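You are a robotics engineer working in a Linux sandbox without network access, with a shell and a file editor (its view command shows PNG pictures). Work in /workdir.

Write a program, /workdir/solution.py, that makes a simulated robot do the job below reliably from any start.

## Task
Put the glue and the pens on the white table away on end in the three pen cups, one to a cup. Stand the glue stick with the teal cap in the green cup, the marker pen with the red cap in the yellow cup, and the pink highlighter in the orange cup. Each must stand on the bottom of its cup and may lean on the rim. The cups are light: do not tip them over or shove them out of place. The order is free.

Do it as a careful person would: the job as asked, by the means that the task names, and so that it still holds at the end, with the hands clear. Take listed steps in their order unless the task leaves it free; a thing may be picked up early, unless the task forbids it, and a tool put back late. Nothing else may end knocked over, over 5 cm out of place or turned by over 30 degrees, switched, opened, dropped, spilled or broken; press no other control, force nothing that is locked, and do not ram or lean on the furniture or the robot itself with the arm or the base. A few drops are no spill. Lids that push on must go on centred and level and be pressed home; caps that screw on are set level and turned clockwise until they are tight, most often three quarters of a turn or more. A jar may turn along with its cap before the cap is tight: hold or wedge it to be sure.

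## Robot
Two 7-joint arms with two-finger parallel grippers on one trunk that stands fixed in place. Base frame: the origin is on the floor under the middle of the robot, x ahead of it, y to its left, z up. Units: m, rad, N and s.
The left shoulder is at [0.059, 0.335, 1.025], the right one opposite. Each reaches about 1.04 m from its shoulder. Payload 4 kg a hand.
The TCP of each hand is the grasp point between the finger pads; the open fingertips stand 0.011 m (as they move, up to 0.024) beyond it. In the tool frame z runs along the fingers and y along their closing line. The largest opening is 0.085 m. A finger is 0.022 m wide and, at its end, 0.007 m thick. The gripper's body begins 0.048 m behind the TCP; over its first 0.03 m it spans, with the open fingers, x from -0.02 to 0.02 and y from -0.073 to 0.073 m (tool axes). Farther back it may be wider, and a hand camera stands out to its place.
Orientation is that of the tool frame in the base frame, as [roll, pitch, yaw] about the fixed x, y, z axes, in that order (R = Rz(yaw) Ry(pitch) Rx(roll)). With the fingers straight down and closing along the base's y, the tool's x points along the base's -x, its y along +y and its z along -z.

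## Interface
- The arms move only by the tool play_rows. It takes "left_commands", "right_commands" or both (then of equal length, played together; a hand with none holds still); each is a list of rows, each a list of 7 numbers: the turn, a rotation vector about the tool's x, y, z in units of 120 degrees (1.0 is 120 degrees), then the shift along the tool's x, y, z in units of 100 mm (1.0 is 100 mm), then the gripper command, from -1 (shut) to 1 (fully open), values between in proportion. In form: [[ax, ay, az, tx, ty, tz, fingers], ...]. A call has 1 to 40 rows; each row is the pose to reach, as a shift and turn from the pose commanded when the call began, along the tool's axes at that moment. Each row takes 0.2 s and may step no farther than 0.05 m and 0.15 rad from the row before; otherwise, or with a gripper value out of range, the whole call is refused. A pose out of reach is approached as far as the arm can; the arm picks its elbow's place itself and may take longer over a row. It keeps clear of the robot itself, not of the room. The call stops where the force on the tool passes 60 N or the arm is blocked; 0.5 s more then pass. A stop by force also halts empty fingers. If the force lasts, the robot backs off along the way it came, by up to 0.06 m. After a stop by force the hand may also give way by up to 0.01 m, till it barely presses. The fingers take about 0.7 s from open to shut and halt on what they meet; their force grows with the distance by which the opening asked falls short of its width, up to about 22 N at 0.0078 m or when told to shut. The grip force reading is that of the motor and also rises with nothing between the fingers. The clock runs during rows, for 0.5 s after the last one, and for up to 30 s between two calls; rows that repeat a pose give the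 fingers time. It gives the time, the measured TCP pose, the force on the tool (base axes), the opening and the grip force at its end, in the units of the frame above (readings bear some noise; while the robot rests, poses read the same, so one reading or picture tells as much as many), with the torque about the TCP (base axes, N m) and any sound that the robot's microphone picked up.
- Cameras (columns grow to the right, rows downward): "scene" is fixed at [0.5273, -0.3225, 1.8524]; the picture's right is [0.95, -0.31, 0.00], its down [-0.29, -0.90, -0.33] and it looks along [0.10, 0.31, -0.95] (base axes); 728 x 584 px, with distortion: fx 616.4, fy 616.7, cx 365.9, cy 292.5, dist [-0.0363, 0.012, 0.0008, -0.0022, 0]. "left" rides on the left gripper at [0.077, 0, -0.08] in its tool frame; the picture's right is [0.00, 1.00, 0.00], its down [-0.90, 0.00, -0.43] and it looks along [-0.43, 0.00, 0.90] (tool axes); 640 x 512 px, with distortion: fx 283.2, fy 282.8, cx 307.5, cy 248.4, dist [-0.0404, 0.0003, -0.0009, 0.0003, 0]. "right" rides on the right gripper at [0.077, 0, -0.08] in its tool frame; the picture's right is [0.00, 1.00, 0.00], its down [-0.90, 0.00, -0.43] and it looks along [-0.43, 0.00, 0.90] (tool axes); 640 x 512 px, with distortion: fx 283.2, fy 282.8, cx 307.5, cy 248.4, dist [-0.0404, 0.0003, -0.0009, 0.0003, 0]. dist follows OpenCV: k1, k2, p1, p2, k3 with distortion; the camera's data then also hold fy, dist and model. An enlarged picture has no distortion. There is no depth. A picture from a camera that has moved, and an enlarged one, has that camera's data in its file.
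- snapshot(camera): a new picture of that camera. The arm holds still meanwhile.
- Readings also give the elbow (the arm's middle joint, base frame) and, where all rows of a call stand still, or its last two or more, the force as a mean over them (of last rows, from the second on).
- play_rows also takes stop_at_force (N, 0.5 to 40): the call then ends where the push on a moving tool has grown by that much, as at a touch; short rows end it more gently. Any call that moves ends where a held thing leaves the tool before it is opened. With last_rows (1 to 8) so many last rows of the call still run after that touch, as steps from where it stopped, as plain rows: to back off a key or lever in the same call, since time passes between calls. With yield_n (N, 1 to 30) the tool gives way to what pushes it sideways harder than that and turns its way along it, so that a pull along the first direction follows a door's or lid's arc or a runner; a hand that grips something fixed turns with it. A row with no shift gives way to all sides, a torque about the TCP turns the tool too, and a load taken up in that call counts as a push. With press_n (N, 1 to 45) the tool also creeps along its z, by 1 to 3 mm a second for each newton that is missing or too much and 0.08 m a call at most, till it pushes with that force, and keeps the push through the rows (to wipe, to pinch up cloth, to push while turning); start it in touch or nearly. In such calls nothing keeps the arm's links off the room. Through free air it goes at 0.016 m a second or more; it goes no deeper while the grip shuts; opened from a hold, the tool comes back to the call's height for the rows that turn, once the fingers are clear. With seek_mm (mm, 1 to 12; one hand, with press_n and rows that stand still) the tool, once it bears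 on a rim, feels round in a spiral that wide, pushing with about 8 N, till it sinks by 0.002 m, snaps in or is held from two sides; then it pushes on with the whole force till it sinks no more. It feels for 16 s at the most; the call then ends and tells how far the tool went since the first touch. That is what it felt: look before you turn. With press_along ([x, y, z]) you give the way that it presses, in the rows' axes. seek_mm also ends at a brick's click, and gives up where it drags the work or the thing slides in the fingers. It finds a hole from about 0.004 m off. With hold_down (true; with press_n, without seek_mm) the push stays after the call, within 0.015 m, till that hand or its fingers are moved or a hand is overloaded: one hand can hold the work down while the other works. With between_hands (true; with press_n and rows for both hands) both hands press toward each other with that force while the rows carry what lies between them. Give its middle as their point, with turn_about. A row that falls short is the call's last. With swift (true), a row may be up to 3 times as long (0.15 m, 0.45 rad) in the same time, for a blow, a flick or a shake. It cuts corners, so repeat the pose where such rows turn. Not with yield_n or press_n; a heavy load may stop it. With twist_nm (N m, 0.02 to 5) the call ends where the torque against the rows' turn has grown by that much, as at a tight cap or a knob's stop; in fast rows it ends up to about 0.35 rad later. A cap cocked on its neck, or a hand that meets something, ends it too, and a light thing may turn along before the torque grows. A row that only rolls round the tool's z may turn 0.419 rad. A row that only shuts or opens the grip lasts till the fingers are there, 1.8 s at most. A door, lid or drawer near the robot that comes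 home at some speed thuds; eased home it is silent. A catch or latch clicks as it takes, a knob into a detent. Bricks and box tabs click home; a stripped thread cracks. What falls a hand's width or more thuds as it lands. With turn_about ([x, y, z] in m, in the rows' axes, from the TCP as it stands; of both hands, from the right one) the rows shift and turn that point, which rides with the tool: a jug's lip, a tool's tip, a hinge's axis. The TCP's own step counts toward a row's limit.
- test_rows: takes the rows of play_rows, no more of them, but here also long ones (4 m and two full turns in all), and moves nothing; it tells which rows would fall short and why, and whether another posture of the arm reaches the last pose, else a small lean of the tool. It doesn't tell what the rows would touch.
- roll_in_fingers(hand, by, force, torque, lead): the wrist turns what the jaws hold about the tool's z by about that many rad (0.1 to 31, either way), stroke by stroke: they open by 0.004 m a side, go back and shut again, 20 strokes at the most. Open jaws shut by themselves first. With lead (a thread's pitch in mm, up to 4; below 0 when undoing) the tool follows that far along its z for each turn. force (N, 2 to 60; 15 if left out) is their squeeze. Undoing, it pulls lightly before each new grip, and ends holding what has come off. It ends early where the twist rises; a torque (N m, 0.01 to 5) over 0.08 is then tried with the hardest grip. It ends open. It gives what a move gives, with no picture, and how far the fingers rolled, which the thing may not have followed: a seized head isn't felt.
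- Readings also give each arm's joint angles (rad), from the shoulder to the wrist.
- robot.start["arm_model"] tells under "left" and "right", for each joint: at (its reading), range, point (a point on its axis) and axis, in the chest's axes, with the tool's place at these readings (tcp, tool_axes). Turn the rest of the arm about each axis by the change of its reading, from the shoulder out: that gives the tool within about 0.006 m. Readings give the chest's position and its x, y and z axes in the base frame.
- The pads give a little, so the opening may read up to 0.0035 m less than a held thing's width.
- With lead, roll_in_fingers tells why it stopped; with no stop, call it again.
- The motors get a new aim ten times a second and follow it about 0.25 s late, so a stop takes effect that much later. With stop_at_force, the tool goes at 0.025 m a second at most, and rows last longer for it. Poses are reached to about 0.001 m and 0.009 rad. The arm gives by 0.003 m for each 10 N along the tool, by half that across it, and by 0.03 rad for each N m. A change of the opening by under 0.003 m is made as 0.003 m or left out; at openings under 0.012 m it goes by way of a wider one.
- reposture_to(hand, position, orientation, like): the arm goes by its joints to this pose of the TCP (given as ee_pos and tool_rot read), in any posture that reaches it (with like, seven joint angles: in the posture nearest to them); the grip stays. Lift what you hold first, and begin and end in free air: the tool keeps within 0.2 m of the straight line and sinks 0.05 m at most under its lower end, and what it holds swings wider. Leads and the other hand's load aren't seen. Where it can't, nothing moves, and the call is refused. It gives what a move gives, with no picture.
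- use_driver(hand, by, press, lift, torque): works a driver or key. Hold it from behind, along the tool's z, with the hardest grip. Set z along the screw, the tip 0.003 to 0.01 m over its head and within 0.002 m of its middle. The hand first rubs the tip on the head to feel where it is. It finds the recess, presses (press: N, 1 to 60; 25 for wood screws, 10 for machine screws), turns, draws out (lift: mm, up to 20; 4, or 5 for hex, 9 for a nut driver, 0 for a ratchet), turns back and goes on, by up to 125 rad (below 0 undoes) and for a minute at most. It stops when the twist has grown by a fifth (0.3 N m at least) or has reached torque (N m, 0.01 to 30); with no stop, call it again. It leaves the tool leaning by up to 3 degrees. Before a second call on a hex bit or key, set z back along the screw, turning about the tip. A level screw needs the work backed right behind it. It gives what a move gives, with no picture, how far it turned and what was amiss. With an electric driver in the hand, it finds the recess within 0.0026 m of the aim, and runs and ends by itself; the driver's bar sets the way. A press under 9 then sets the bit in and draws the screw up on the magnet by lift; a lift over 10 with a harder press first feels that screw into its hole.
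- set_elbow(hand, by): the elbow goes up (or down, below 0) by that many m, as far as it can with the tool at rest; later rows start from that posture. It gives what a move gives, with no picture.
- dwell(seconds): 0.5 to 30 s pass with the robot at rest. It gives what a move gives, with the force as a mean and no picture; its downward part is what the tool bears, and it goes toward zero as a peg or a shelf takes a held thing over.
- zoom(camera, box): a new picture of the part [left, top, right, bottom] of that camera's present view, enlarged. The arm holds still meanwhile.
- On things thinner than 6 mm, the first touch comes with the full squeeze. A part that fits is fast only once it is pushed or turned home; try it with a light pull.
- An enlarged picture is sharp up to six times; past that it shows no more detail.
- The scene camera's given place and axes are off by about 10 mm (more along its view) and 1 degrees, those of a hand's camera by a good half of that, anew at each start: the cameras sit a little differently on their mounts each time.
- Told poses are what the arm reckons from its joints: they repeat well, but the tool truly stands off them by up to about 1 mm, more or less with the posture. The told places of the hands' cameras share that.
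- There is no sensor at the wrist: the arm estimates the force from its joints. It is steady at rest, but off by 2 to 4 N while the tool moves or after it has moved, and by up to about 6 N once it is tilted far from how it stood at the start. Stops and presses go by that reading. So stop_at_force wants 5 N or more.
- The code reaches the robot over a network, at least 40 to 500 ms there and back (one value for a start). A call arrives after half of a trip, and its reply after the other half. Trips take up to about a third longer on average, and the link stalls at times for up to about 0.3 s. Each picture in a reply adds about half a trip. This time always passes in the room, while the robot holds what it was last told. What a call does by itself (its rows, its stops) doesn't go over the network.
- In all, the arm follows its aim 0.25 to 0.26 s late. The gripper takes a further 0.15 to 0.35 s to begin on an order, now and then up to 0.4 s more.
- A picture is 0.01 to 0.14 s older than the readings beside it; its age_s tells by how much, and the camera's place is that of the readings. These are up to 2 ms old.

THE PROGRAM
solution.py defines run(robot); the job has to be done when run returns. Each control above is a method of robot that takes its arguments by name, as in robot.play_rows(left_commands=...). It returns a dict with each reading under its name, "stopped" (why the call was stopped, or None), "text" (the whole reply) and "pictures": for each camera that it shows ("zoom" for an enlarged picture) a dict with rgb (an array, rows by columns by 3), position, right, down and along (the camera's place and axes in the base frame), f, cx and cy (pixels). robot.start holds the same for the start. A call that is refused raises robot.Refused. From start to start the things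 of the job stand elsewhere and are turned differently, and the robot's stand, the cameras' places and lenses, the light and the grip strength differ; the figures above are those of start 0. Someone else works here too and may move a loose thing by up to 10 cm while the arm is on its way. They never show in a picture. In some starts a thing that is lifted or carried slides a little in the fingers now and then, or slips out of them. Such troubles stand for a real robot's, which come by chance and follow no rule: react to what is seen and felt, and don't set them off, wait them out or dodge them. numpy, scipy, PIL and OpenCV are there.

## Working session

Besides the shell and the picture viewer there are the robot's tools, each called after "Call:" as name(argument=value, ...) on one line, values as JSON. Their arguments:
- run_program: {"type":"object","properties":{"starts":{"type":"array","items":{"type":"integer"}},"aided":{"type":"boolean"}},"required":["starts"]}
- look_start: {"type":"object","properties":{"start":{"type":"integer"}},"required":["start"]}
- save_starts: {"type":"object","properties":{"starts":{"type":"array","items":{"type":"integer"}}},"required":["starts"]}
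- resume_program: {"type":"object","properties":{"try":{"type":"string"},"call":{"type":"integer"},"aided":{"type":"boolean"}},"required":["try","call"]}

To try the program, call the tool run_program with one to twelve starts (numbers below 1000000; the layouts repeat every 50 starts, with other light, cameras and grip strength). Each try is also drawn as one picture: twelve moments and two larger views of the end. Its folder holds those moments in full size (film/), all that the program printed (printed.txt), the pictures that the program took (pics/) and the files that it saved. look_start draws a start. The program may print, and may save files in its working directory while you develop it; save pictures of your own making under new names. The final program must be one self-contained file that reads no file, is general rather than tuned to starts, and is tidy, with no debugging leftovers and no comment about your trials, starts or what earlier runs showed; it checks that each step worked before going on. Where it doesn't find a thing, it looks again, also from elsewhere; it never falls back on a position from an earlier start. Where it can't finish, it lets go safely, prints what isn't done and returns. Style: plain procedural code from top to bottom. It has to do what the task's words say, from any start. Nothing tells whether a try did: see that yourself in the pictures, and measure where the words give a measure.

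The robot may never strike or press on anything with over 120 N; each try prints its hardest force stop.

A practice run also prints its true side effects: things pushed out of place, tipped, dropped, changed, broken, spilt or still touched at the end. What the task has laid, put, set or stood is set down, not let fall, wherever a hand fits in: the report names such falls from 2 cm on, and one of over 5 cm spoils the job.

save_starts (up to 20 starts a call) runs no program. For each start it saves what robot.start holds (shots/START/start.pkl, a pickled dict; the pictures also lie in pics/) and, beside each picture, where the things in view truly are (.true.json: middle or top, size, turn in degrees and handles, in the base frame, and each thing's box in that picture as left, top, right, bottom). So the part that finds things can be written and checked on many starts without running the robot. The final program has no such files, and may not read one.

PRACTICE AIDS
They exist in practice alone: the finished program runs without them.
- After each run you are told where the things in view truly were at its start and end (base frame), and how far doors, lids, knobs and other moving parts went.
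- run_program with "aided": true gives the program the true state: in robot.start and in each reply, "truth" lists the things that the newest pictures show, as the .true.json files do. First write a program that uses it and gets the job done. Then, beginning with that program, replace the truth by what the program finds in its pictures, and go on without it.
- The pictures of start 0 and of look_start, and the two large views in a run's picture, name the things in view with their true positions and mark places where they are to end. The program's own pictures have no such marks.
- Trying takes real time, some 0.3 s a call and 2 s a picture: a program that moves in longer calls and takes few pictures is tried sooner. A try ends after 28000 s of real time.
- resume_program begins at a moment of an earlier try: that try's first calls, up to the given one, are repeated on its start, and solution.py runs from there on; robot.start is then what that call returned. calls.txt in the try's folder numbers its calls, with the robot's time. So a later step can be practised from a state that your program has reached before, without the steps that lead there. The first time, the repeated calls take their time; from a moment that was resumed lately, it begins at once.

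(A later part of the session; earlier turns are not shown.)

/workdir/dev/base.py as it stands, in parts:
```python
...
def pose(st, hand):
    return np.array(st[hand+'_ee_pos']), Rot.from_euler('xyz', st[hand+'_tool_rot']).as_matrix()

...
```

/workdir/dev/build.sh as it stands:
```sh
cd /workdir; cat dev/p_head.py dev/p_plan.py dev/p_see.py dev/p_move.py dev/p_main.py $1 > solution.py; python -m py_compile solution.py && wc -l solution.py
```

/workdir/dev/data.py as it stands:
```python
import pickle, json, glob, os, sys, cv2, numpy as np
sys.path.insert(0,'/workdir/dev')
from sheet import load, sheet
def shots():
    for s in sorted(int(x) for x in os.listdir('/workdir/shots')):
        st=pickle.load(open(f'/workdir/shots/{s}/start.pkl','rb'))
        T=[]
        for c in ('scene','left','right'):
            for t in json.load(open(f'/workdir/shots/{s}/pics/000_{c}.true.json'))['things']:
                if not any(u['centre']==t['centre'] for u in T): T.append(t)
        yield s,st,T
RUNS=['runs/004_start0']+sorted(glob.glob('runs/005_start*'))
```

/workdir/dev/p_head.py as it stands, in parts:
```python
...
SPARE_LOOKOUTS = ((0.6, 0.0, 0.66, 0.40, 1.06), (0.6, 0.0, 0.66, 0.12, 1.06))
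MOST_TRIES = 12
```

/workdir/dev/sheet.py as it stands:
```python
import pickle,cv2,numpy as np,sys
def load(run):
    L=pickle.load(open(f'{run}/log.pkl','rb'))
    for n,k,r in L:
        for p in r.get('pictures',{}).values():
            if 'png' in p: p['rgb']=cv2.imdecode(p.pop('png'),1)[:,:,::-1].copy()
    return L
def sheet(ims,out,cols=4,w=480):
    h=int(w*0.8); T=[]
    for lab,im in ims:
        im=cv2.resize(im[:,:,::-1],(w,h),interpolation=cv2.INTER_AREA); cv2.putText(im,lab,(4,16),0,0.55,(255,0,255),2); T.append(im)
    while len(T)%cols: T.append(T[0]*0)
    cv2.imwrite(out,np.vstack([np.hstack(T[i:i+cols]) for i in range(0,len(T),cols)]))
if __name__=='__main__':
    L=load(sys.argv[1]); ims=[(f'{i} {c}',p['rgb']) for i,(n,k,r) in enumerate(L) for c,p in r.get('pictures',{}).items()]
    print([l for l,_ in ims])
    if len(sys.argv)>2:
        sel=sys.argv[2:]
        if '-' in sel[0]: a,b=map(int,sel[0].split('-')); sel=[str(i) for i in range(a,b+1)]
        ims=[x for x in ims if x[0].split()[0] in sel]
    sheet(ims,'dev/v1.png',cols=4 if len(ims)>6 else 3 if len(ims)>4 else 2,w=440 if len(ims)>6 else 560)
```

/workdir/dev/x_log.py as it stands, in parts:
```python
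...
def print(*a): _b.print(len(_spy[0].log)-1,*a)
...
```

```bash
cd /workdir && python dev/trace.py runs/006_start1 170 230 | cut -c1-260; cat runs/006_start1/printed.txt | cut -c1-200 | head -70
```

```text
170 play_r left t410 [0.662 0.288 0.794] w0.0492 g0 F[-2.  2.  1.] 
171 play_r left t412 [0.662 0.288 0.794] w0.0243 g39 F[-2.  2.  1.] 
172 play_r left t414 [0.662 0.289 0.915] w0.0243 g39 F[1. 2. 0.] 
173 snapsh left glue[0.709, 0.26, 0.903]/59.0/90 mark[0.829, 0.126, 0.842]/-51.0/90 high[0.767, -0.313, 0.835]/-80.0/90
      obs {} ['g', 'y', 'o'] {'marker pen'}
      hold [0.051 0.    0.093] seen (array([0.052, 0.   , 0.093]), array([0.59 , 0.   , 0.808]))
174 test_r left
175 play_r left t416 [0.682 0.323 0.93 ] w0.0000 g32 F[1. 1. 0.] stopped in row 9 (left hand): the held thing left the tool; the commanded pose is now the measured one
176 play_r left t418 [0.682 0.323 1.04 ] w0.0000 g31 F[-0.  1.  3.] 
177 play_r left t420 [0.683 0.322 1.12 ] w0.0851 g0 F[-1.  2.  2.] 
178 repost left t422 [0.5  0.36 1.12] w0.0851 g0 F[-1.  0.  2.] 
179 snapsh scene glue[0.717, 0.195, 0.783]/76.0/90 mark[0.829, 0.126, 0.842]/-51.0/90 high[0.767, -0.313, 0.835]/-80.0/90
      obs {'glue': (array([0.68, 0.2 ]), 'up')} ['g', 'y', 'o'] {'marker pen', 'highlighter'}
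180 repost left t430 [0.64  0.209 1.119] w0.0851 g0 F[-0.  0. -1.] 
181 test_r left
182 play_r left t433 [0.677 0.199 0.961] w0.0604 g0 F[-0. -0.  1.] 
183 snapsh left glue[0.717, 0.195, 0.783]/76.0/90 mark[0.829, 0.126, 0.842]/-51.0/90 high[0.767, -0.313, 0.835]/-80.0/90
      obs {'glue': (array([0.719, 0.194]), 167)} ['g', 'y'] {'marker pen'}
184 play_r left t436 [0.677 0.2   1.07 ] w0.0604 g0 F[-0.  1.  0.] 
185 play_r left t437 [0.641 0.209 1.12 ] w0.0851 g0 F[-0.  1.  0.] 
186 repost left t443 [0.5  0.36 1.12] w0.0851 g0 F[-0.  1.  0.] 
187 snapsh scene glue[0.717, 0.195, 0.783]/76.0/90 mark[0.829, 0.126, 0.842]/-51.0/90 high[0.767, -0.313, 0.835]/-80.0/90
      obs {'glue': (array([0.719, 0.194]), 167)} ['g', 'y', 'o'] {'marker pen', 'highlighter'}
188 repost left t449 [0.67  0.206 1.12 ] w0.0851 g0 F[-1.  2.  2.] 
189 test_r left
190 play_r left t451 [0.669 0.208 0.96 ] w0.0492 g0 F[-1.  0.  2.] 
191 snapsh left glue[0.717, 0.195, 0.783]/76.0/90 mark[0.829, 0.126, 0.842]/-51.0/90 high[0.767, -0.313, 0.835]/-80.0/90
      obs {'glue': (array([0.719, 0.194]), 167)} ['g', 'y'] {'marker pen'}
192 play_r left t454 [0.669 0.205 0.823] w0.0492 g0 F[-0.  1.  1.] 
193 snapsh left glue[0.717, 0.195, 0.783]/76.0/90 mark[0.829, 0.126, 0.842]/-51.0/90 high[0.767, -0.313, 0.835]/-80.0/90
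      obs {'glue': (array([0.72 , 0.195]), 166)} [] 
194 play_r left t457 [0.669 0.208 0.798] w0.0492 g0 F[-1. -0.  2.] 
195 play_r left t459 [0.669 0.208 0.799] w0.0249 g39 F[-1. -0.  2.] 
196 play_r left t460 [0.67  0.208 0.905] w0.0000 g30 F[-1.  2.  0.] stopped in row 5 (left hand): the held thing left the tool; the commanded pose is now the measured one
197 play_r left t463 [0.67  0.207 1.014] w0.0000 g30 F[-1.  1.  2.] 
198 play_r left t465 [0.669 0.208 1.121] w0.0847 g0 F[1. 1. 2.] 
199 repost left t470 [0.5   0.36  1.119] w0.0847 g0 F[-1.  1.  2.] 
200 snapsh scene glue[0.72, 0.197, 0.783]/77.0/90 mark[0.829, 0.126, 0.842]/-51.0/90 high[0.767, -0.313, 0.835]/-80.0/90
      obs {'glue': (array([0.684, 0.202]), 'up')} ['g', 'y', 'o'] {'marker pen', 'highlighter'}
201 repost left t476 [0.648 0.21  1.119] w0.0847 g0 F[-2.  0.  1.] 
202 test_r left
203 play_r left t478 [0.682 0.202 0.96 ] w0.0600 g0 F[-2.  1.  2.] 
204 snapsh left glue[0.72, 0.197, 0.783]/77.0/90 mark[0.829, 0.126, 0.842]/-51.0/90 high[0.767, -0.313, 0.835]/-80.0/90
      obs {'glue': (array([0.723, 0.195]), 166)} ['g', 'y'] 
205 play_r left t481 [0.681 0.201 1.07 ] w0.0600 g0 F[-0. -0. -0.] 
206 play_r left t482 [0.648 0.21  1.121] w0.0847 g0 F[-2. -2. -0.] 
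207 repost left t488 [0.5  0.36 1.12] w0.0847 g0 F[0. 1. 1.] 
208 snapsh scene glue[0.72, 0.197, 0.783]/77.0/90 mark[0.829, 0.126, 0.842]/-51.0/90 high[0.767, -0.313, 0.835]/-80.0/90
      obs {'glue': (array([0.723, 0.195]), 166)} ['g', 'y', 'o'] {'marker pen', 'highlighter'}
209 repost left t493 [0.671 0.208 1.12 ] w0.0847 g0 F[-3.  2.  1.] 
210 test_r left
211 play_r left t496 [0.671 0.208 0.961] w0.0488 g0 F[-1. -0.  2.] 
212 snapsh left glue[0.72, 0.197, 0.783]/77.0/90 mark[0.829, 0.126, 0.842]/-51.0/90 high[0.767, -0.313, 0.835]/-80.0/90
      obs {'glue': (array([0.723, 0.195]), 166)} ['g', 'y'] {'marker pen'}
213 play_r left t500 [0.67  0.208 0.822] w0.0488 g0 F[-1.  0.  1.] 
214 snapsh left glue[0.72, 0.197, 0.783]/77.0/90 mark[0.829, 0.126, 0.842]/-51.0/90 high[0.767, -0.313, 0.835]/-80.0/90
      obs {'glue': (array([0.723, 0.197]), 166)} ['y'] 
215 play_r left t504 [0.67  0.21  0.797] w0.0488 g0 F[-0. -0.  0.] 
216 play_r left t506 [0.67  0.21  0.798] w0.0249 g39 F[-1.  0.  2.] 
217 play_r left t508 [0.669 0.21  0.917] w0.0249 g38 F[-1.  0.  0.] 
218 snapsh left glue[0.72, 0.197, 0.901]/76.0/90 mark[0.829, 0.126, 0.842]/-51.0/90 high[0.767, -0.313, 0.835]/-80.0/90
      obs {} ['g', 'y'] {'marker pen'}
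      hold [ 0.075 -0.     0.071] seen (array([ 0.078, -0.   ,  0.07 ]), array([ 0.835, -0.   ,  0.551]))
219 test_r left
220 play_r left t516 [0.744 0.437 0.993] w0.0249 g38 F[-1.  1.  3.] 
221 snapsh left glue[0.752, 0.424, 0.94]/-112.0/1 mark[0.829, 0.126, 0.842]/-51.0/90 high[0.767, -0.313, 0.835]/-80.0/90
      obs {} ['g', 'y', 'o'] {'highlighter'}
      hold [ 0.075 -0.     0.071] seen (array([ 0.076, -0.   ,  0.07 ]), array([ 0.83 , -0.   ,  0.558]))
222 play_r left t517 [0.741 0.44  0.993] w0.0249 g39 F[0. 1. 4.] 
223 play_r left t522 [0.74  0.439 0.895] w0.0249 g39 F[-0.  1.  1.] 
224 play_r left t526 [0.741 0.439 0.875] w0.0249 g39 F[-1. -0.  3.] stopped in row 17 (left hand): the force on the tool changed by as much as was asked; the commanded pose now lies on the row's line, as far along as t
      lower [ 0.    -0.    -0.001] True
225 snapsh left glue[0.75, 0.426, 0.823]/-112.0/0 mark[0.829, 0.126, 0.842]/-51.0/90 high[0.767, -0.313, 0.835]/-80.0/90
      obs {} ['g', 'y', 'o'] 
226 play_r left t528 [0.741 0.439 0.875] w0.0333 g0 F[-0. -0.  3.] 
227 play_r left t530 [0.741 0.439 0.986] w0.0333 g0 F[-1.  3.  3.] 
228 play_r left t532 [0.741 0.439 1.12 ] w0.0847 g0 F[0. 0. 4.] 
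229 repost left t540 [0.5   0.36  1.119] w0.0847 g0 F[-0.  3.  3.] 
230 snapsh scene glue[0.75, 0.426, 0.822]/-112.0/0 mark[0.829, 0.126, 0.842]/-51.0/90 high[0.767, -0.313, 0.835]/-80.0/90
      obs {} ['g', 'y', 'o'] {'glue stick', 'marker pen', 'highlighter'}
18 > glue left cup 0.7 e-1 p70 s-1 a340 
28   [play_rows stopped: stopped in row 13 (left hand): the held thing left the tool; the comma]
28 The glue stick slipped out of the fingers.
33 > glue left cup 1.0 e-1 p45 s1 a0 
43   [play_rows stopped: stopped in row 24 (left hand): the held thing left the tool; the comma]
43 The glue stick slipped out of the fingers.
49 > mark left cup 3.1 e1 p35 s1 a0 
56   [play_rows stopped: stopped in row 5 (left hand): the held thing left the tool; the comman]
56 The marker pen slipped out of the fingers.
62 > mark left cup 1.3 e1 p45 s1 a0 
72   [play_rows stopped: stopped in row 31 (left hand): the held thing left the tool; the comma]
72 The marker pen slipped out of the fingers.
88 > high right cup 1.3 e-1 p45 s1 a0 
95   [play_rows stopped: stopped in row 4 (right hand): the held thing left the tool; the comma]
95 The highlighter slipped out of the fingers.
101 > high right cup 1.3 e1 p45 s1 a0 
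108   [play_rows stopped: stopped in row 5 (right hand): the held thing left the tool; the comma]
108 The highlighter slipped out of the fingers.
114 > high right cup 1.6 e1 p35 s1 a0 
136 > glue left RELAY 9.9 e-1 p0 s1 a0 
146   [play_rows stopped: stopped in row 16 (left hand): the held thing left the tool; the comma]
146 The glue stick slipped out of the fingers.
152 > glue left cup 1.7 e-1 p35 s1 a0 
159   [play_rows stopped: stopped in row 5 (left hand): the held thing left the tool; the comman]
159 The glue stick slipped out of the fingers.
165 > glue left cup 1.8 e-1 p55 s1 a0 
175   [play_rows stopped: stopped in row 9 (left hand): the held thing left the tool; the comman]
175 The glue stick slipped out of the fingers.
181 > glue left cup 0.2 e-1 p80 s-1 a20 
183 The glue stick needs another grip than planned.
189 > glue left cup 2.9 e-1 p25 s1 a0 
196   [play_rows stopped: stopped in row 5 (left hand): the held thing left the tool; the comman]
196 The glue stick slipped out of the fingers.
202 > glue left cup 0.2 e-1 p80 s-1 a0 
204 The glue stick needs another grip than planned.
210 > glue left cup 3.9 e-1 p35 s1 a0 
230 The glue stick stands in the green cup.
230 The marker pen stands in the yellow cup.
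230 The highlighter stands in the orange cup.
```

```bash
cd /workdir && ls runs; ls runs/006_start1 runs/006_start1/film | head -40; for r in runs/*; do echo $r $(grep -c 'left the tool\|slipped' $r/printed.txt) $(wc -l < $r/calls.txt) $(ls $r | tr '\n' ' '); done; cat dev/data.py
```

```text
002_start0
003_start0
004_start0
005_start1
005_start11
005_start16
005_start3
005_start4
005_start5
005_start7
005_start8
006_start1
006_start7
runs/006_start1:
calls.txt
film
film.png
log.pkl
notes.pkl
pics
printed.txt
solution.py

runs/006_start1/film:
00_0s.png
01_48s.png
02_88s.png
03_112s.png
04_140s.png
05_170s.png
06_242s.png
07_296s.png
08_347s.png
09_398s.png
10_488s.png
11_541s.png
runs/002_start0 0 3 calls.txt film film.png pics printed.txt solution.py
runs/003_start0 0 15 calls.txt film film.png log.pkl pics printed.txt solution.py
runs/004_start0 0 84 calls.txt film film.png log.pkl pics printed.txt solution.py
runs/005_start1 0 68 calls.txt film film.png log.pkl pics printed.txt solution.py
runs/005_start11 0 89 calls.txt film film.png log.pkl pics printed.txt solution.py
runs/005_start16 0 87 calls.txt film film.png log.pkl pics printed.txt solution.py
runs/005_start3 1 114 calls.txt film film.png log.pkl pics printed.txt solution.py
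runs/005_start4 1 102 calls.txt film film.png log.pkl pics printed.txt solution.py
runs/005_start5 0 87 calls.txt film film.png log.pkl pics printed.txt solution.py
runs/005_start7 3 142 calls.txt film film.png log.pkl pics printed.txt solution.py
runs/005_start8 1 117 calls.txt film film.png log.pkl pics printed.txt solution.py
runs/006_start1 20 230 calls.txt film film.png log.pkl notes.pkl pics printed.txt solution.py
runs/006_start7 0 83 calls.txt film film.png log.pkl notes.pkl pics printed.txt solution.py
import pickle, json, glob, os, sys, cv2, numpy as np
sys.path.insert(0,'/workdir/dev')
from sheet import load, sheet
def shots():
    for s in sorted(int(x) for x in os.listdir('/workdir/shots')):
        st=pickle.load(open(f'/workdir/shots/{s}/start.pkl','rb'))
        T=[]
        for c in ('scene','left','right'):
            for t in json.load(open(f'/workdir/shots/{s}/pics/000_{c}.true.json'))['things']:
                if not any(u['centre']==t['centre'] for u in T): T.append(t)
        yield s,st,T
RUNS=['runs/004_start0']+sorted(glob.glob('runs/005_start*'))
```

```bash
cd /workdir && python - <<'E'
import sys; sys.path.insert(0,'dev')
from data import *
L=load('runs/006_start1')
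for i in (24,25,28,56,72):
    n,k,r=L[i]; print(i,n); print(r['text'][:1500]); 
    if i==28: print(np.round(np.array(k['left_commands']),2))
E
```

```text
24 play_rows
time_s: 82.6
left_ee_pos: [0.7252, -0.0385, 0.8763]
left_tool_rot: [3.138, -0.351, -0.342]
left_force: [-0.5, 0.1, 0.6]
left_mean force: [-0.51, 0.04, 0.71]
left_moment: [-0.06, -0.08, 0.02]
left_gripper_width: 0.0249
left_grip_force: 38.8
left_joint angles: [0.527, 0.997, -0.003, 0.853, 0.079, 0.946, -0.222]
left_elbow: [0.3679, 0.1569, 1.253]
right_ee_pos: [0.5006, -0.36, 1.1205]
right_tool_rot: [-3.136, -0.697, 0.496]
right_force: [0.7, 1.0, 0.3]
right_mean force: [0.76, 1.06, 0.23]
right_moment: [0.02, -0.06, 0.04]
right_gripper_width: 0.0851
right_grip_force: 0.0
right_joint angles: [-0.478, -0.016, -0.033, 1.869, -0.689, 0.96, 1.253]
right_elbow: [0.0512, -0.3321, 1.4459]
left joints allow a turn about the tool's z of: [3.665, -3.142]
chest position: [-0.0001, 0.0002, 1.0248]
chest axes: [[1.0, 0.0, 0.0], [0.0, 1.0, 0.0], [0.0, 0.0, 1.0]]
25 play_rows
time_s: 84.2
left_ee_pos: [0.7246, -0.0384, 0.9948]
left_tool_rot: [3.138, -0.349, -0.342]
left_force: [-1.0, -0.2, -0.8]
left_moment: [0.09, -0.11, 0.07]
left_gripper_width: 0.0249
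left_grip_force: 38.6
left_joint angles: [0.527, 0.946, -0.005, 0.576, 0.068, 1.276, -0.195]
left_elbow: [0.358, 0.1629, 1.271]
right_ee_pos: [0.5007, -0.3601, 1.1205]
right_tool_rot: [-3.136, -0.697, 0.496]
right_force: [1.1, 1.2, 0.3]
right_moment: [-0.02, -0.02, 0.04]
right_gripper_width: 0.0851
right_grip_force: 0.0
right_joint angles: [-0.478, -0.016, -0.033, 1.869, -0.689, 0.96, 1.253]
right_elbow: [0.0512, -0.3321, 1.4459]
left joints allow a turn about the tool's z of: [3.316, -2.967]
chest position: [0.0, 0.0002, 1.0248]
chest axes: [[1.0, 0.0, -0.0001], [0.0, 1.0, 0.0], [0.0001, 0.0, 1.0]]
28 play_rows
time_s: 88.3
left_ee_pos: [0.7343, 0.1403, 0.9983]
left_tool_rot: [3.138, -0.354, -0.333]
left_force: [0.0, 1.0, -1.3]
left_moment: [-0.06, -0.17, -0.06]
left_gripper_width: 0.0
left_grip_force: 31.5
left_joint angles: [0.232, 0.74, -0.063, 0.984, 0.021, 1.065, 0.056]
left_elbow: [0.3368, 0.2701, 1.3358]
right_ee_pos: [0.5005, -0.36, 1.1206]
right_tool_rot: [-3.136, -0.697, 0.496]
right_force: [1.0, 1.5, 0.0]
right_moment: [-0.07, -0.07, 0.05]
right_gripper_width: 0.0851
right_grip_force: 0.0
right_joint angles: [-0.478, -0.016, -0.033, 1.869, -0.689, 0.962, 1.253]
right_elbow: [0.0512, -0.3321, 1.4459]
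left joints allow a turn about the tool's z of: [3.316, -3.491]
chest position: [-0.0001, 0.0002, 1.0248]
chest axes: [[1.0, -0.0001, 0.0], [0.0001, 1.0, -0.0001], [0.0, 0.0001, 1.0]]
heard: thud
stopped in row 13 (left hand): the held thing left the tool; the commanded pose is now the measured one
[[ 0.    0.    0.    0.    0.   -0.01 -1.  ]
 [ 0.   -0.   -0.   -0.04 -0.15 -0.03 -1.  ]
 [ 0.   -0.   -0.   -0.08 -0.3  -0.04 -1.  ]
 [ 0.   -0.   -0.   -0.12 -0.45 -0.06 -1.  ]
 [ 0.   -0.   -0.   -0.16 -0.59 -0.07 -1.  ]
 [ 0.   -0.   -0.   -0.21 -0.74 -0.09 -1.  ]
 [ 0.   -0.   -0.   -0.25 -0.89 -0.11 -1.  ]
 [ 0.   -0.   -0.   -0.29 -1.04 -0.12 -1.  ]
 [ 0.   -0.   -0.   -0.33 -1.19 -0.14 -1.  ]
 [ 0.   -0.   -0.   -0.37 -1.34 -0.15 -1.  ]
 [ 0.   -0.   -0.   -0.42 -1.49 -0.17 -1.  ]
 [ 0.    0.   -0.   -0.46 -1.64 -0.18 -1.  ]
 [ 0.    0.   -0.   -0.5  -1.78 -0.2  -1.  ]
 [ 0.    0.   -0.01 -0.54 -1.93 -0.22 -1.  ]
 [ 0.    0.   -0.01 -0.58 -2.08 -0.23 -1.  ]
 [ 0.    0.   -0.01 -0.63 -2.23 -0.25 -1.  ]
 [ 0.    0.   -0.01 -0.67 -2.38 -0.26 -1.  ]
 [ 0.    0.   -0.01 -0.71 -2.53 -0.28 -1.  ]
 [ 0.    0.   -0.01 -0.75 -2.68 -0.29 -1.  ]
 [ 0.    0.   -0.01 -0.79 -2.83 -0.31 -1.  ]
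 [ 0.    0.   -0.01 -0.84 -2.97 -0.33 -1.  ]
 [ 0.    0.   -0.01 -0.88 -3.12 -0.34 -1.  ]
 [ 0.    0.   -0.01 -0.92 -3.27 -0.36 -1.  ]
 [ 0.    0.   -0.01 -0.96 -3.42 -0.37 -1.  ]
 [ 0.01  0.   -0.01 -1.   -3.57 -0.39 -1.  ]
 [ 0.01  0.   -0.01 -1.04 -3.72 -0.41 -1.  ]
 [ 0.01  0.   -0.01 -1.09 -3.87 -0.42 -1.  ]
 [ 0.01  0.   -0.01 -1.13 -4.01 -0.44 -1.  ]
 [ 0.01  0.   -0.01 -1.17 -4.16 -0.45 -1.  ]
 [ 0.01  0.   -0.01 -1.21 -4.31 -0.47 -1.  ]
 [ 0.01  0.   -0.01 -1.25 -4.46 -0.48 -1.  ]]
56 play_rows
time_s: 150.8
left_ee_pos: [0.7508, -0.0841, 0.9164]
left_tool_rot: [3.135, -0.605, 0.012]
left_force: [-2.5, -1.0, 2.3]
left_moment: [0.18, -0.12, 0.03]
left_gripper_width: 0.0
left_grip_force: 23.9
left_joint angles: [0.693, 1.009, 0.051, 0.813, 0.424, 0.874, -0.887]
left_elbow: [0.3371, 0.107, 1.2488]
right_ee_pos: [0.5006, -0.3601, 1.1205]
right_tool_rot: [-3.136, -0.697, 0.496]
right_force: [1.7, 0.5, 0.4]
right_moment: [0.16, -0.17, 0.07]
right_gripper_width: 0.0851
right_grip_force: 0.1
right_joint angles: [-0.478, -0.016, -0.033, 1.869, -0.689, 0.96, 1.253]
right_elbow: [0.0512, -0.332, 1.4461]
left joints allow a turn about the tool's z of: [4.189, -2.618]
chest position: [-0.0001, 0.0002, 1.0248]
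chest axes: [[1.0, 0.0, 0.0], [0.0, 1.0, 0.0], [0.0, 0.0, 1.0]]
stopped in row 5 (left hand): the held thing left the tool; the commanded pose is now the measured one
72 play_rows
time_s: 189.7
left_ee_pos: [0.8081, 0.1198, 1.0103]
left_tool_rot: [3.138, 0.785, -3.039]
left_force: [-1.9, 0.3, 1.0]
left_moment: [0.03, -0.18, -0.21]
left_gripper_width: 0.0
left_grip_force: 29.0
left_joint angles: [0.106, 0.836, -0.663, 1.157, 1.25, 0.873, 1.932]
left_elbow: [0.3679, 0.3041, 1.31]
right_ee_pos: [0.5007, -0.36, 1.1205]
right_tool_rot: [-3.136, -0.696, 0.496]
right_force: [2.9, 2.0, 0.9]
right_moment: [-0.15, 0.06, -0.17]
right_gripper_width: 0.0851
right_grip_force: 0.1
right_joint angles: [-0.478, -0.016, -0.033, 1.869, -0.689, 0.96, 1.253]
right_elbow: [0.0512, -0.332, 1.4461]
left joints allow a turn about the tool's z of: [1.047, -6.283]
chest position: [-0.0001, 0.0002, 1.0248]
chest axes: [[1.0, 0.0, 0.0], [0.0, 1.0, 0.0], [0.0, 0.0, 1.0]]
heard: thud
stopped in row 31 (left hand): the held thing left the tool; the commanded pose is now the measured one
```

```bash
cd /workdir && cat > dev/slides.py <<'E'
from data import *
from scipy.spatial.transform import Rotation as R
np.set_printoptions(precision=1,suppress=True,linewidth=190)
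for run in sys.argv[1:]:
    L=load(run); print(run)
    last={}; held=None; pose={}
    for i,(n,k,r) in enumerate(L):
        for h in ('left','right'):
            if h+'_ee_pos' in r:
                pose[h]=(np.array(r[h+'_ee_pos']),R.from_euler('xyz',r[h+'_tool_rot']).as_matrix())
                w,g=r[h+'_gripper_width'],r[h+'_grip_force']
                if held is None and g>15 and w>0.01 and last:
                    name=min(last,key=lambda m:np.linalg.norm(last[m]-pose[h][0]))
                    held=(h,name,pose[h][1].T@(last[name]-pose[h][0])); s='  %d %s %s t%.0f'%(i,name[:4],h,r['time_s']); t0=r['time_s']; z0=pose[h][0]
                elif held and held[0]==h and (g<10 or w<0.005):
                    print(s,'| SLIP after %.1fs moved %s %s'%(r['time_s']-t0,(pose[h][0]-z0)*100,'thud' if 'thud' in r['text'] else '') if w<0.005 else '| released after %.0fs'%(r['time_s']-t0)); held=None
        if n in('snapshot','start'):
            for t in r.get('truth') or []:
                if t['name'] in ('glue stick','marker pen','highlighter'):
                    last[t['name']]=np.array(t['centre'])
                    if held and held[1]==t['name']:
                        h=held[0]; s+=' %s'%((pose[h][1].T@(last[t['name']]-pose[h][0])-held[2])*1000)
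E
python dev/slides.py runs/004_start0 runs/005_* runs/006_*
```

```text
runs/004_start0
  21 glue left t61 [ 0.2  0.  -1. ] [ 0.5  0.1 -1.1] [-0.1 -0.9 -0.4] [-0.1 -0.9 -0.4] [ 0.1 -0.3 -0.5] [ 0.2 -0.6 -0.9] | released after 16s
  67 high right t146 [ 0.7 -0.  -0.7] [-0.  -0.4 -1. ] [ 0.2  0.3 -0.5] [ 0.4 -0.6 -0.8] [ 0.2 -0.3  0.1] [ 0.2 -0.5 -0.1] | released after 19s
runs/005_start1
  21 glue left t65 [ 0.3 -0.  -0.9] [ 0.7 -0.7 -0.7] [-0.1 -0.1  0.5] [-0.1 -0.1  0.5] [-0.3 -0.6 -0.2] [-0.2  0.3 -0.4] | released after 18s
  47 high right t109 [ 0.7  0.  -0.7] [-0.3 -0.   1.1] [-1.7  1.7  3.1] [-1.   1.7  3.8] [-0.7  0.2  3. ] [-0.6  0.7  3.5] | released after 18s
runs/005_start11
  20 glue left t44 [ 0.  -0.9 -1.1] [ 0.7 -0.5 -0.3] [-0.8 -1.3 -0.6] [-0.5 -1.3 -1.5] [-0.1 -0.6 -0.2] [-0.4 -0.9 -1. ] | released after 13s
  46 mark left t76 [ 0.4 -0.8  0.4] [ 0.4 -0.1  0. ] [-1.2  1.7 -0.3] [-1.2  1.7 -0.3] [-0.7  2.8  0.1] [-1.2  1.8 -0.3] | released after 17s
  72 high right t124 [ 1.  -7.6 -0.5] [ 1.  -6.7 -0.6] [ 0.4 -7.5 -0.1] [ 0.4 -7.5 -0.1] [ 0.3 -7.2 -0.1] [ 0.8 -7.2 -0. ] | released after 13s
runs/005_start16
  20 glue left t60 [ 0.3 -0.  -0.9] [ 0.5  0.2 -0.3] [ 1.  -0.9 -1. ] [ 1.  -0.9 -1. ] [ 0.1  0.1 -0.1] [-0.  -0.2 -1.1] | released after 20s
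  45 mark right t104 [0.4 0.8 0.4] [ 0.7  0.8 -0.3] [ 0.7  0.7 -0.2] [ 0.7  0.7 -0.2] [ 1.   0.6 -0.4] [ 1.4  0.9 -0.8] | released after 22s
  70 high right t150 [11.4 26.5  9.8] [-2.9 26.5 19. ] [-2.9 25.5 19. ] [-2.9 25.5 19. ] [-3.5 25.8 19.5] [-3.7 26.  19.5] | released after 22s
runs/005_start3
  21 glue left t76 [ 0.3  0.  -0.9] [ 0.5  0.3 -0.5] [ 0.9  0.4 -1. ] [ 0.9  0.4 -1. ] [-0.   0.1 -1.3] [ 0.1 -0.2 -1.1] | released after 17s
  46 mark right t117 [0.3 0.9 0.3] [ 0.5  1.4 -0.1] [0.7 0.  2.6] [0.7 0.  2.6] [-0.9 -0.5  2.1] [-0.3  0.2  2. ] | released after 20s
  80 high right t176 [0. 0. 0.] [ 0.5 -0.   0. ] | SLIP after 8.2s moved [ 6.5 18.2 19.2] thud
  97 high right t213 [0.1 1.  0.2] [0.4 1.3 0.3] [-0.  -0.7  1.8] [-0.5  0.1  2.2] [-0.  -0.6  1.5] [ 0.6 -0.6  1.9] | released after 20s
runs/005_start4
  20 glue left t51 [ 0.2  0.  -1. ] [0.7 0.1 0.2] [ 0.3  0.6 -0.4] [ 0.3  0.6 -0.4] [ 0.2  1.  -1. ] [ 0.2  0.  -0.7] | released after 16s
  45 mark right t90 [ 3.5 15.6  1.6] [ 4.1 16.   1.5] [ 4.1 16.2  2. ] [ 4.1 16.2  2. ] [ 3.3 15.5  1.6] [ 2.9 16.6  1.2] | released after 19s
  70 high right t131 [ 0.7 -0.  -0.7] | SLIP after 2.4s moved [-0.2  0.  11.8] 
  85 high right t152 [0. 0. 0.] [ 1.1  0.4 -0.9] [ 0.1 -0.4 -0.4] [ 0.1 -0.4 -0.4] [ 0.7  0.1 -0.5] [ 0.2 -0.7  0.3] | released after 19s
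runs/005_start5
  20 glue left t52 [-0.3  0.  -0.9] [ 0.1 -0.5 -1. ] [-0.5 -0.4 -0.8] [-0.5 -0.4 -0.8] [-1.3  0.  -0.1] [-0.7 -0.3 -1. ] | released after 18s
  45 mark left t94 [0. 0. 0.] [-0.1 -0.5  0.2] [ 1.3 -0.2  0.6] [ 0.6 -0.2 -0.1] [ 0.8 -0.2  0.5] [ 1.1  0.7 -0.6] | released after 17s
  70 high right t141 [ 0.7 -0.  -0.7] [ 0.4 -0.4  0.2] [1.6 1.  1.9] [0.9 1.  1.2] [0.8 0.8 0.6] [0.7 0.1 0.1] | released after 17s
runs/005_start7
  20 glue left t48 [ 0.9  0.6 -0.8] [ 0.9  0.  -1. ] [ 0.6  0.8 -0.9] [ 0.6  0.8 -0.9] [ 0.6  1.3 -1.1] [ 0.9  0.1 -1.1] | released after 14s
  55 mark right t98 [0. 0. 0.] [-0.2  0.5 -0.9] [ 0.7 -0.5 -0.4] [ 0.7 -0.5 -0.4] [ 0.  -1.1 -0.6] [ 0.3  0.1 -0.9] | released after 17s
  80 high right t136 [ 3.7 15.9  2.4] | SLIP after 1.7s moved [-0.   0.  11.8] 
  95 high right t155 [0. 0. 0.] | SLIP after 1.8s moved [ 0.1  0.  11.3] 
  110 high right t175 [0. 0. 0.] | SLIP after 1.6s moved [-0.   0.1  9.8] 
  125 high right t196 [0. 0. 0.] [-0.1 -0.2  0.6] [-0.3  0.1 -0.2] [-0.3  0.1 -0.2] [-0.2 -0.3 -0.1] [-0.3 -0.   0.3] | released after 14s
runs/005_start8
  20 glue left t52 [ 0.3 -0.  -0.9] | SLIP after 1.7s moved [-0.   0.1  8.7] 
runs/006_start1
  24 glue left t83 [-0.   0.2 -0.6] | SLIP after 5.7s moved [ 0.9 17.9 12.2] thud
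  39 glue left t114 [-0.4 -0.2  0. ] | SLIP after 8.2s moved [ 6.5 34.9 18.9] thud
  55 mark left t149 | SLIP after 1.7s moved [-0.4  0.  11.9] 
  68 mark left t180 [ 0.7  0.2 -0.2] | SLIP after 9.8s moved [ 6.9 20.2 21.3] thud
  94 high right t251 | SLIP after 1.4s moved [-0.1  0.   8.5] 
  107 high right t283 | SLIP after 1.6s moved [-0.   0.  10.8] 
  120 high right t314 [-0.5 -0.2 -0.9] [1.3 0.8 0.7] [2.3 0.5 1.1] | released after 21s
  142 glue left t362 [-0.4 -1.   1.1] | SLIP after 6.4s moved [-1.8 -2.7 12. ] thud
  158 glue left t390 | SLIP after 1.5s moved [-0.   0.   9.9] 
  171 glue left t412 [-0.4 -0.2  0.3] | SLIP after 4.7s moved [ 2.   3.5 13.5] thud
  195 glue left t459 | SLIP after 1.6s moved [ 0.   0.  10.6] 
  216 glue left t506 [-0.1 -0.8  1.2] [ 0.4 -1.8  1.2] [-0.1 -1.4  1.4] | released after 22s
runs/006_start7
  24 glue left t81 [-0.6 -0.4  2.3] [-0.9  0.1  2.7] [-0.8  0.   1.7] | released after 17s
  46 mark right t122 [ 0.2 -1.  -0.8] [ 0.4 -1.  -0.8] [ 0.2 -0.8 -0.6] | released after 17s
  68 high right t160 [ 5.1 13.7  3.3] [ 4.6 13.9  4. ] [ 6.2 13.2  5. ] | released after 18s
```

```bash
cd /workdir && sed -i 's/^MOST_TRIES = 12/MOST_TRIES = 20/' dev/p_head.py && sh dev/build.sh dev/x_log.py
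```

```text
927 solution.py
```

Call:
run_program(starts=[0,2,3,4,8,16], aided=true)

```text
start 0: the program ran to its end; ended at 266 s after 109 calls; force stops 0; side effects: none; picture: runs/007_start0/film.png
truly, at the start (base frame, m): glue stick middle [0.747, 0.16, 0.818], turned 164.0 degrees; pen cup middle [0.674, 0.391, 0.815], turned -52.0 degrees; marker pen middle [0.728, 0.093, 0.779], turned -174.0 degrees; pen cup middle [0.738, -0.003, 0.815], turned 126.0 degrees; highlighter middle [0.718, -0.371, 0.778], turned -6.0 degrees; pen cup middle [0.652, -0.128, 0.815], turned 72.0 degrees
truly, at the end (base frame, m): glue stick middle [0.675, 0.392, 0.822], turned 163.0 degrees; pen cup middle [0.674, 0.391, 0.815], turned -52.0 degrees; marker pen middle [0.738, -0.003, 0.842], turned 40.0 degrees; pen cup middle [0.738, -0.003, 0.815], turned 126.0 degrees; highlighter middle [0.653, -0.13, 0.835], turned -65.0 degrees; pen cup middle [0.652, -0.128, 0.815], turned 72.0 degrees; laser printer test page button middle [0.909, -0.415, 1.035], slid to -0.0 (shut 0.0, open 0.003); laser printer toner door middle [0.856, -0.246, 0.905], turned to -0.0 degrees (shut 0.0, open 88.0)
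truly, parts that move: laser printer test page button slides from 0 (shut) to 3 (open) mm: -0 at the start, -0 to -0 on the way, -0 at the end; laser printer toner door turns from 0 (shut) to 88 (open) degrees: -0 at the start, -0 to -0 on the way, -0 at the end; second filament printer home button slides from 0 (shut) to 3 (open) mm: -0 at the start, -0 to -0 on the way, -0 at the end; second filament printer heat button slides from 0 (shut) to 3 (open) mm: -0 at the start, -0 to -0 on the way, -0 at the end; second filament printer feed button slides from 0 (shut) to 3 (open) mm: -0 at the start, -0 to -0 on the way, -0 at the end; second filament printer print button slides from 0 (shut) to 3 (open) mm: -0 at the start, -0 to -0 on the way, -0 at the end; second filament printer stop button slides from 0 (shut) to 3 (open) mm: -0 at the start, -0 to -0 on the way, -0 at the end; second filament printer file button slides from 0 (shut) to 3 (open) mm: -0 at the start, -0 to -0 on the way, -0 at the end
18 > glue left cup 0.5 e-1 p70 s-1 a340 
40 > mark left cup 1.0 e-1 p45 s1 a0 
62 > high right cup 1.6 e1 p45 s1 a0 
69   [play_rows stopped: stopped in row 5 (right hand): the held thing left the tool; the comma]
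69 The highlighter slipped out of the fingers.
75 > high right cup 2.0 e1 p35 s1 a0 
82   [play_rows stopped: stopped in row 4 (right hand): the held thing left the tool; the comma]
82 The highlighter slipped out of the fingers.
88 > high right cup 2.9 e1 p25 s1 a0 
109 The glue stick stands in the green cup.
109 The marker pen stands in the yellow cup.
109 The highlighter stands in the orange cup.

start 2: the program ran to its end; ended at 238 s after 97 calls; force stops 0; side effects: none; picture: runs/007_start2/film.png
truly, at the start (base frame, m): glue stick middle [0.737, -0.019, 0.818], turned 1.0 degrees; pen cup middle [0.739, 0.442, 0.815], turned 177.0 degrees; marker pen middle [0.706, 0.081, 0.779], turned 164.0 degrees; pen cup middle [0.817, -0.006, 0.815], turned 57.0 degrees; highlighter middle [0.769, -0.282, 0.778], turned -54.0 degrees; pen cup middle [0.77, -0.18, 0.815], turned -90.0 degrees
truly, at the end (base frame, m): glue stick middle [0.809, 0.042, 0.783], turned -55.0 degrees; pen cup middle [0.739, 0.442, 0.815], turned 177.0 degrees; marker pen middle [0.816, -0.009, 0.842], turned -9.0 degrees; pen cup middle [0.818, -0.007, 0.815], turned 56.0 degrees; highlighter middle [0.769, -0.181, 0.835], turned -58.0 degrees; pen cup middle [0.77, -0.18, 0.815], turned -90.0 degrees
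truly, parts that move: second filament printer home button slides from 0 (shut) to 3 (open) mm: -0 at the start, -0 to -0 on the way, -0 at the end; second filament printer heat button slides from 0 (shut) to 3 (open) mm: -0 at the start, -0 to -0 on the way, -0 at the end; second filament printer feed button slides from 0 (shut) to 3 (open) mm: -0 at the start, -0 to -0 on the way, -0 at the end; second filament printer print button slides from 0 (shut) to 3 (open) mm: -0 at the start, -0 to -0 on the way, -0 at the end; second filament printer stop button slides from 0 (shut) to 3 (open) mm: -0 at the start, -0 to -0 on the way, -0 at the end; second filament printer first levelling wheel turns from -90 (shut) to 90 (open) degrees: 0 at the start, 0 to 0 on the way, 0 at the end; second filament printer second levelling wheel turns from -90 (shut) to 90 (open) degrees: 0 at the start, 0 to 0 on the way, 0 at the end; second filament printer file button slides from 0 (shut) to 3 (open) mm: -0 at the start, -0 to -0 on the way, -0 at the end
18 > glue left cup 0.5 e-1 p70 s-1 a340 
28   [play_rows stopped: stopped in row 5 (left hand): the held thing left the tool; the comman]
28 The glue stick slipped out of the fingers.
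33 > mark right cup 1.1 e-1 p45 s1 a0 
55 > high right RELAY 12.1 e1 p20 s1 a0 
76 > high right cup 1.1 e-1 p45 s1 a0 
97 The glue stick has NOT been put into the green cup.
97 The marker pen stands in the yellow cup.
97 The highlighter stands in the orange cup.

start 3: the program ran to its end; ended at 263 s after 101 calls; force stops 0; side effects: none; picture: runs/007_start3/film.png
truly, at the start (base frame, m): glue stick middle [0.803, 0.321, 0.818], turned -71.0 degrees; pen cup middle [0.713, 0.241, 0.815], turned -164.0 degrees; marker pen middle [0.681, -0.073, 0.779], turned 68.0 degrees; pen cup middle [0.83, -0.018, 0.815], turned 71.0 degrees; highlighter middle [0.718, -0.512, 0.778], turned 166.0 degrees; pen cup middle [0.782, -0.325, 0.815], turned -163.0 degrees
truly, at the end (base frame, m): glue stick middle [0.713, 0.243, 0.822], turned -73.0 degrees; pen cup middle [0.713, 0.241, 0.815], turned -164.0 degrees; marker pen middle [0.83, -0.017, 0.841], turned -21.0 degrees; pen cup middle [0.83, -0.018, 0.815], turned 71.0 degrees; highlighter middle [0.784, -0.322, 0.835], turned 70.0 degrees; pen cup middle [0.782, -0.325, 0.815], turned -163.0 degrees
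truly, parts that move: second filament printer home button slides from 0 (shut) to 3 (open) mm: -0 at the start, -0 to -0 on the way, -0 at the end; second filament printer heat button slides from 0 (shut) to 3 (open) mm: -0 at the start, -0 to -0 on the way, -0 at the end; second filament printer feed button slides from 0 (shut) to 3 (open) mm: -0 at the start, -0 to -0 on the way, -0 at the end; second filament printer first levelling wheel turns from -90 (shut) to 90 (open) degrees: 0 at the start, 0 to 0 on the way, 0 at the end; second filament printer print button slides from 0 (shut) to 3 (open) mm: -0 at the start, -0 to -0 on the way, -0 at the end; second filament printer stop button slides from 0 (shut) to 3 (open) mm: -0 at the start, -0 to -0 on the way, -0 at the end; second filament printer second levelling wheel turns from -90 (shut) to 90 (open) degrees: 0 at the start, 0 to 0 on the way, 0 at the end; second filament printer file button slides from 0 (shut) to 3 (open) mm: -0 at the start, -0 to -0 on the way, -0 at the end
18 > glue left cup 0.6 e-1 p70 s1 a20 
40 > mark right cup 1.1 e1 p45 s1 a0 
47   [play_rows stopped: stopped in row 5 (right hand): the held thing left the tool; the comma]
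47 The marker pen slipped out of the fingers.
53   [falls short]
54 > mark right cup 1.5 e1 p35 s1 a0 
63   [falls short]
65   [play_rows stopped: stopped in row 31 (right hand): the held thing left the tool; the comm]
65 The marker pen slipped out of the fingers.
81 > high right cup 1.8 e-1 p35 s1 a0 
101 The glue stick stands in the green cup.
101 The marker pen stands in the yellow cup.
101 The highlighter stands in the orange cup.

start 4: the program ran to its end; ended at 284 s after 113 calls; force stops 0; side effects: none; picture: runs/007_start4/film.png
truly, at the start (base frame, m): glue stick middle [0.718, 0.18, 0.818], turned 90.0 degrees; pen cup middle [0.745, 0.45, 0.815], turned 87.0 degrees; marker pen middle [0.745, -0.105, 0.779], turned -91.0 degrees; pen cup middle [0.815, -0.025, 0.815], turned -123.0 degrees; highlighter middle [0.723, -0.38, 0.778], turned -115.0 degrees; pen cup middle [0.762, -0.262, 0.815], turned -180.0 degrees
truly, at the end (base frame, m): glue stick middle [0.746, 0.45, 0.822], turned 89.0 degrees; pen cup middle [0.745, 0.45, 0.815], turned 87.0 degrees; marker pen middle [0.813, -0.027, 0.842], turned 100.0 degrees; pen cup middle [0.815, -0.025, 0.815], turned -123.0 degrees; highlighter middle [0.761, -0.26, 0.835], turned -97.0 degrees; pen cup middle [0.762, -0.262, 0.815], turned -180.0 degrees
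truly, parts that move: second filament printer home button slides from 0 (shut) to 3 (open) mm: -0 at the start, -0 to -0 on the way, -0 at the end; second filament printer heat button slides from 0 (shut) to 3 (open) mm: -0 at the start, -0 to -0 on the way, -0 at the end; second filament printer feed button slides from 0 (shut) to 3 (open) mm: -0 at the start, -0 to -0 on the way, -0 at the end; second filament printer print button slides from 0 (shut) to 3 (open) mm: -0 at the start, -0 to -0 on the way, -0 at the end; second filament printer stop button slides from 0 (shut) to 3 (open) mm: -0 at the start, -0 to -0 on the way, -0 at the end; second filament printer file button slides from 0 (shut) to 3 (open) mm: -0 at the start, -0 to -0 on the way, -0 at the end; second filament printer second levelling wheel turns from -90 (shut) to 90 (open) degrees: 0 at the start, 0 to 0 on the way, 0 at the end; laser printer toner door turns from 0 (shut) to 88 (open) degrees: -0 at the start, -0 to -0 on the way, -0 at the end
18 > glue left cup 0.1 e-1 p80 s-1 a20 
40 > high right cup 1.1 e-1 p45 s1 a0 
44 The highlighter is not where it was.
50 > high right cup 1.2 e-1 p35 s1 a0 
72 > mark right RELAY 12.7 e-1 p20 s1 a0 
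93 > mark right cup 1.2 e-1 p45 s1 a0 
113 The glue stick stands in the green cup.
113 The marker pen stands in the yellow cup.
113 The highlighter stands in the orange cup.

start 8: the program ran to its end; ended at 208 s after 98 calls; force stops 0; side effects: none; picture: runs/007_start8/film.png
truly, at the start (base frame, m): glue stick middle [0.823, 0.288, 0.818], turned -133.0 degrees; pen cup middle [0.691, 0.423, 0.815], turned 69.0 degrees; marker pen middle [0.826, -0.109, 0.779], turned 48.0 degrees; pen cup middle [0.78, 0.039, 0.815], turned -24.0 degrees; highlighter middle [0.788, -0.458, 0.778], turned 95.0 degrees; pen cup middle [0.759, -0.347, 0.815], turned 6.0 degrees
truly, at the end (base frame, m): glue stick middle [0.692, 0.423, 0.822], turned -135.0 degrees; pen cup middle [0.691, 0.423, 0.815], turned 69.0 degrees; marker pen middle [0.776, 0.04, 0.842], turned -11.0 degrees; pen cup middle [0.78, 0.039, 0.815], turned -24.0 degrees; highlighter middle [0.757, -0.346, 0.835], turned -55.0 degrees; pen cup middle [0.759, -0.347, 0.815], turned 6.0 degrees
truly, parts that move: second filament printer home button slides from 0 (shut) to 3 (open) mm: -0 at the start, -0 to -0 on the way, -0 at the end; second filament printer heat button slides from 0 (shut) to 3 (open) mm: -0 at the start, -0 to -0 on the way, -0 at the end; second filament printer feed button slides from 0 (shut) to 3 (open) mm: -0 at the start, -0 to -0 on the way, -0 at the end; second filament printer print button slides from 0 (shut) to 3 (open) mm: -0 at the start, -0 to -0 on the way, -0 at the end; second filament printer stop button slides from 0 (shut) to 3 (open) mm: -0 at the start, -0 to -0 on the way, -0 at the end; second filament printer first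 levelling wheel turns from -90 (shut) to 90 (open) degrees: 0 at the start, 0 to 0 on the way, 0 at the end; second filament printer second levelling wheel turns from -90 (shut) to 90 (open) degrees: 0 at the start, 0 to 0 on the way, 0 at the end; second filament printer file button slides from 0 (shut) to 3 (open) mm: -0 at the start, -0 to -0 on the way, -0 at the end
18 > glue left cup 1.0 e-1 p60 s-1 a320 
40 > mark right cup 1.2 e1 p45 s1 a0 
47   [play_rows stopped: stopped in row 5 (right hand): the held thing left the tool; the comma]
47 The marker pen slipped out of the fingers.
53 > mark right cup 1.5 e1 p35 s1 a0 
75 > high right cup 12.0 e1 p55 s1 a-40 
98 The glue stick stands in the green cup.
98 The marker pen stands in the yellow cup.
98 The highlighter stands in the orange cup.

start 16: the program ran to its end; ended at 293 s after 113 calls; force stops 0; side effects: none; picture: runs/007_start16/film.png
truly, at the start (base frame, m): glue stick middle [0.747, 0.381, 0.818], turned 100.0 degrees; pen cup middle [0.826, 0.332, 0.815], turned 46.0 degrees; marker pen middle [0.755, 0.046, 0.779], turned 57.0 degrees; pen cup middle [0.844, -0.083, 0.815], turned -27.0 degrees; highlighter middle [0.87, -0.334, 0.778], turned -89.0 degrees; pen cup middle [0.789, -0.192, 0.815], turned 54.0 degrees
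truly, at the end (base frame, m): glue stick middle [0.826, 0.331, 0.822], turned 95.0 degrees; pen cup middle [0.826, 0.332, 0.815], turned 46.0 degrees; marker pen middle [0.841, -0.085, 0.842], turned 9.0 degrees; pen cup middle [0.844, -0.083, 0.815], turned -27.0 degrees; highlighter middle [0.788, -0.195, 0.835], turned 83.0 degrees; pen cup middle [0.789, -0.192, 0.815], turned 54.0 degrees
truly, parts that move: second filament printer home button slides from 0 (shut) to 3 (open) mm: -0 at the start, -0 to -0 on the way, -0 at the end; second filament printer heat button slides from 0 (shut) to 3 (open) mm: -0 at the start, -0 to -0 on the way, -0 at the end; second filament printer feed button slides from 0 (shut) to 3 (open) mm: -0 at the start, -0 to -0 on the way, -0 at the end; second filament printer print button slides from 0 (shut) to 3 (open) mm: -0 at the start, -0 to -0 on the way, -0 at the end; second filament printer stop button slides from 0 (shut) to 3 (open) mm: -0 at the start, -0 to -0 on the way, -0 at the end; second filament printer file button slides from 0 (shut) to 3 (open) mm: -0 at the start, -0 to -0 on the way, -0 at the end; laser printer toner door turns from 0 (shut) to 88 (open) degrees: -0 at the start, -0 to -0 on the way, -0 at the end; second filament printer first levelling wheel turns from -90 (shut) to 90 (open) degrees: 0 at the start, 0 to 0 on the way, 0 at the end
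18 > glue left cup 0.8 e-1 p70 s-1 a0 
40 > mark right cup 1.2 e1 p45 s1 a0 
62 > high right RELAY 14.4 e-1 p50 s1 a-36 
83 > high right cup 1.1 e-1 p45 s1 a0 
87 The highlighter needs another grip than planned.
93 > high right cup 1.3 e-1 p35 s1 a0 
113 The glue stick stands in the green cup.
113 The marker pen stands in the yellow cup.
113 The highlighter stands in the orange cup.
```

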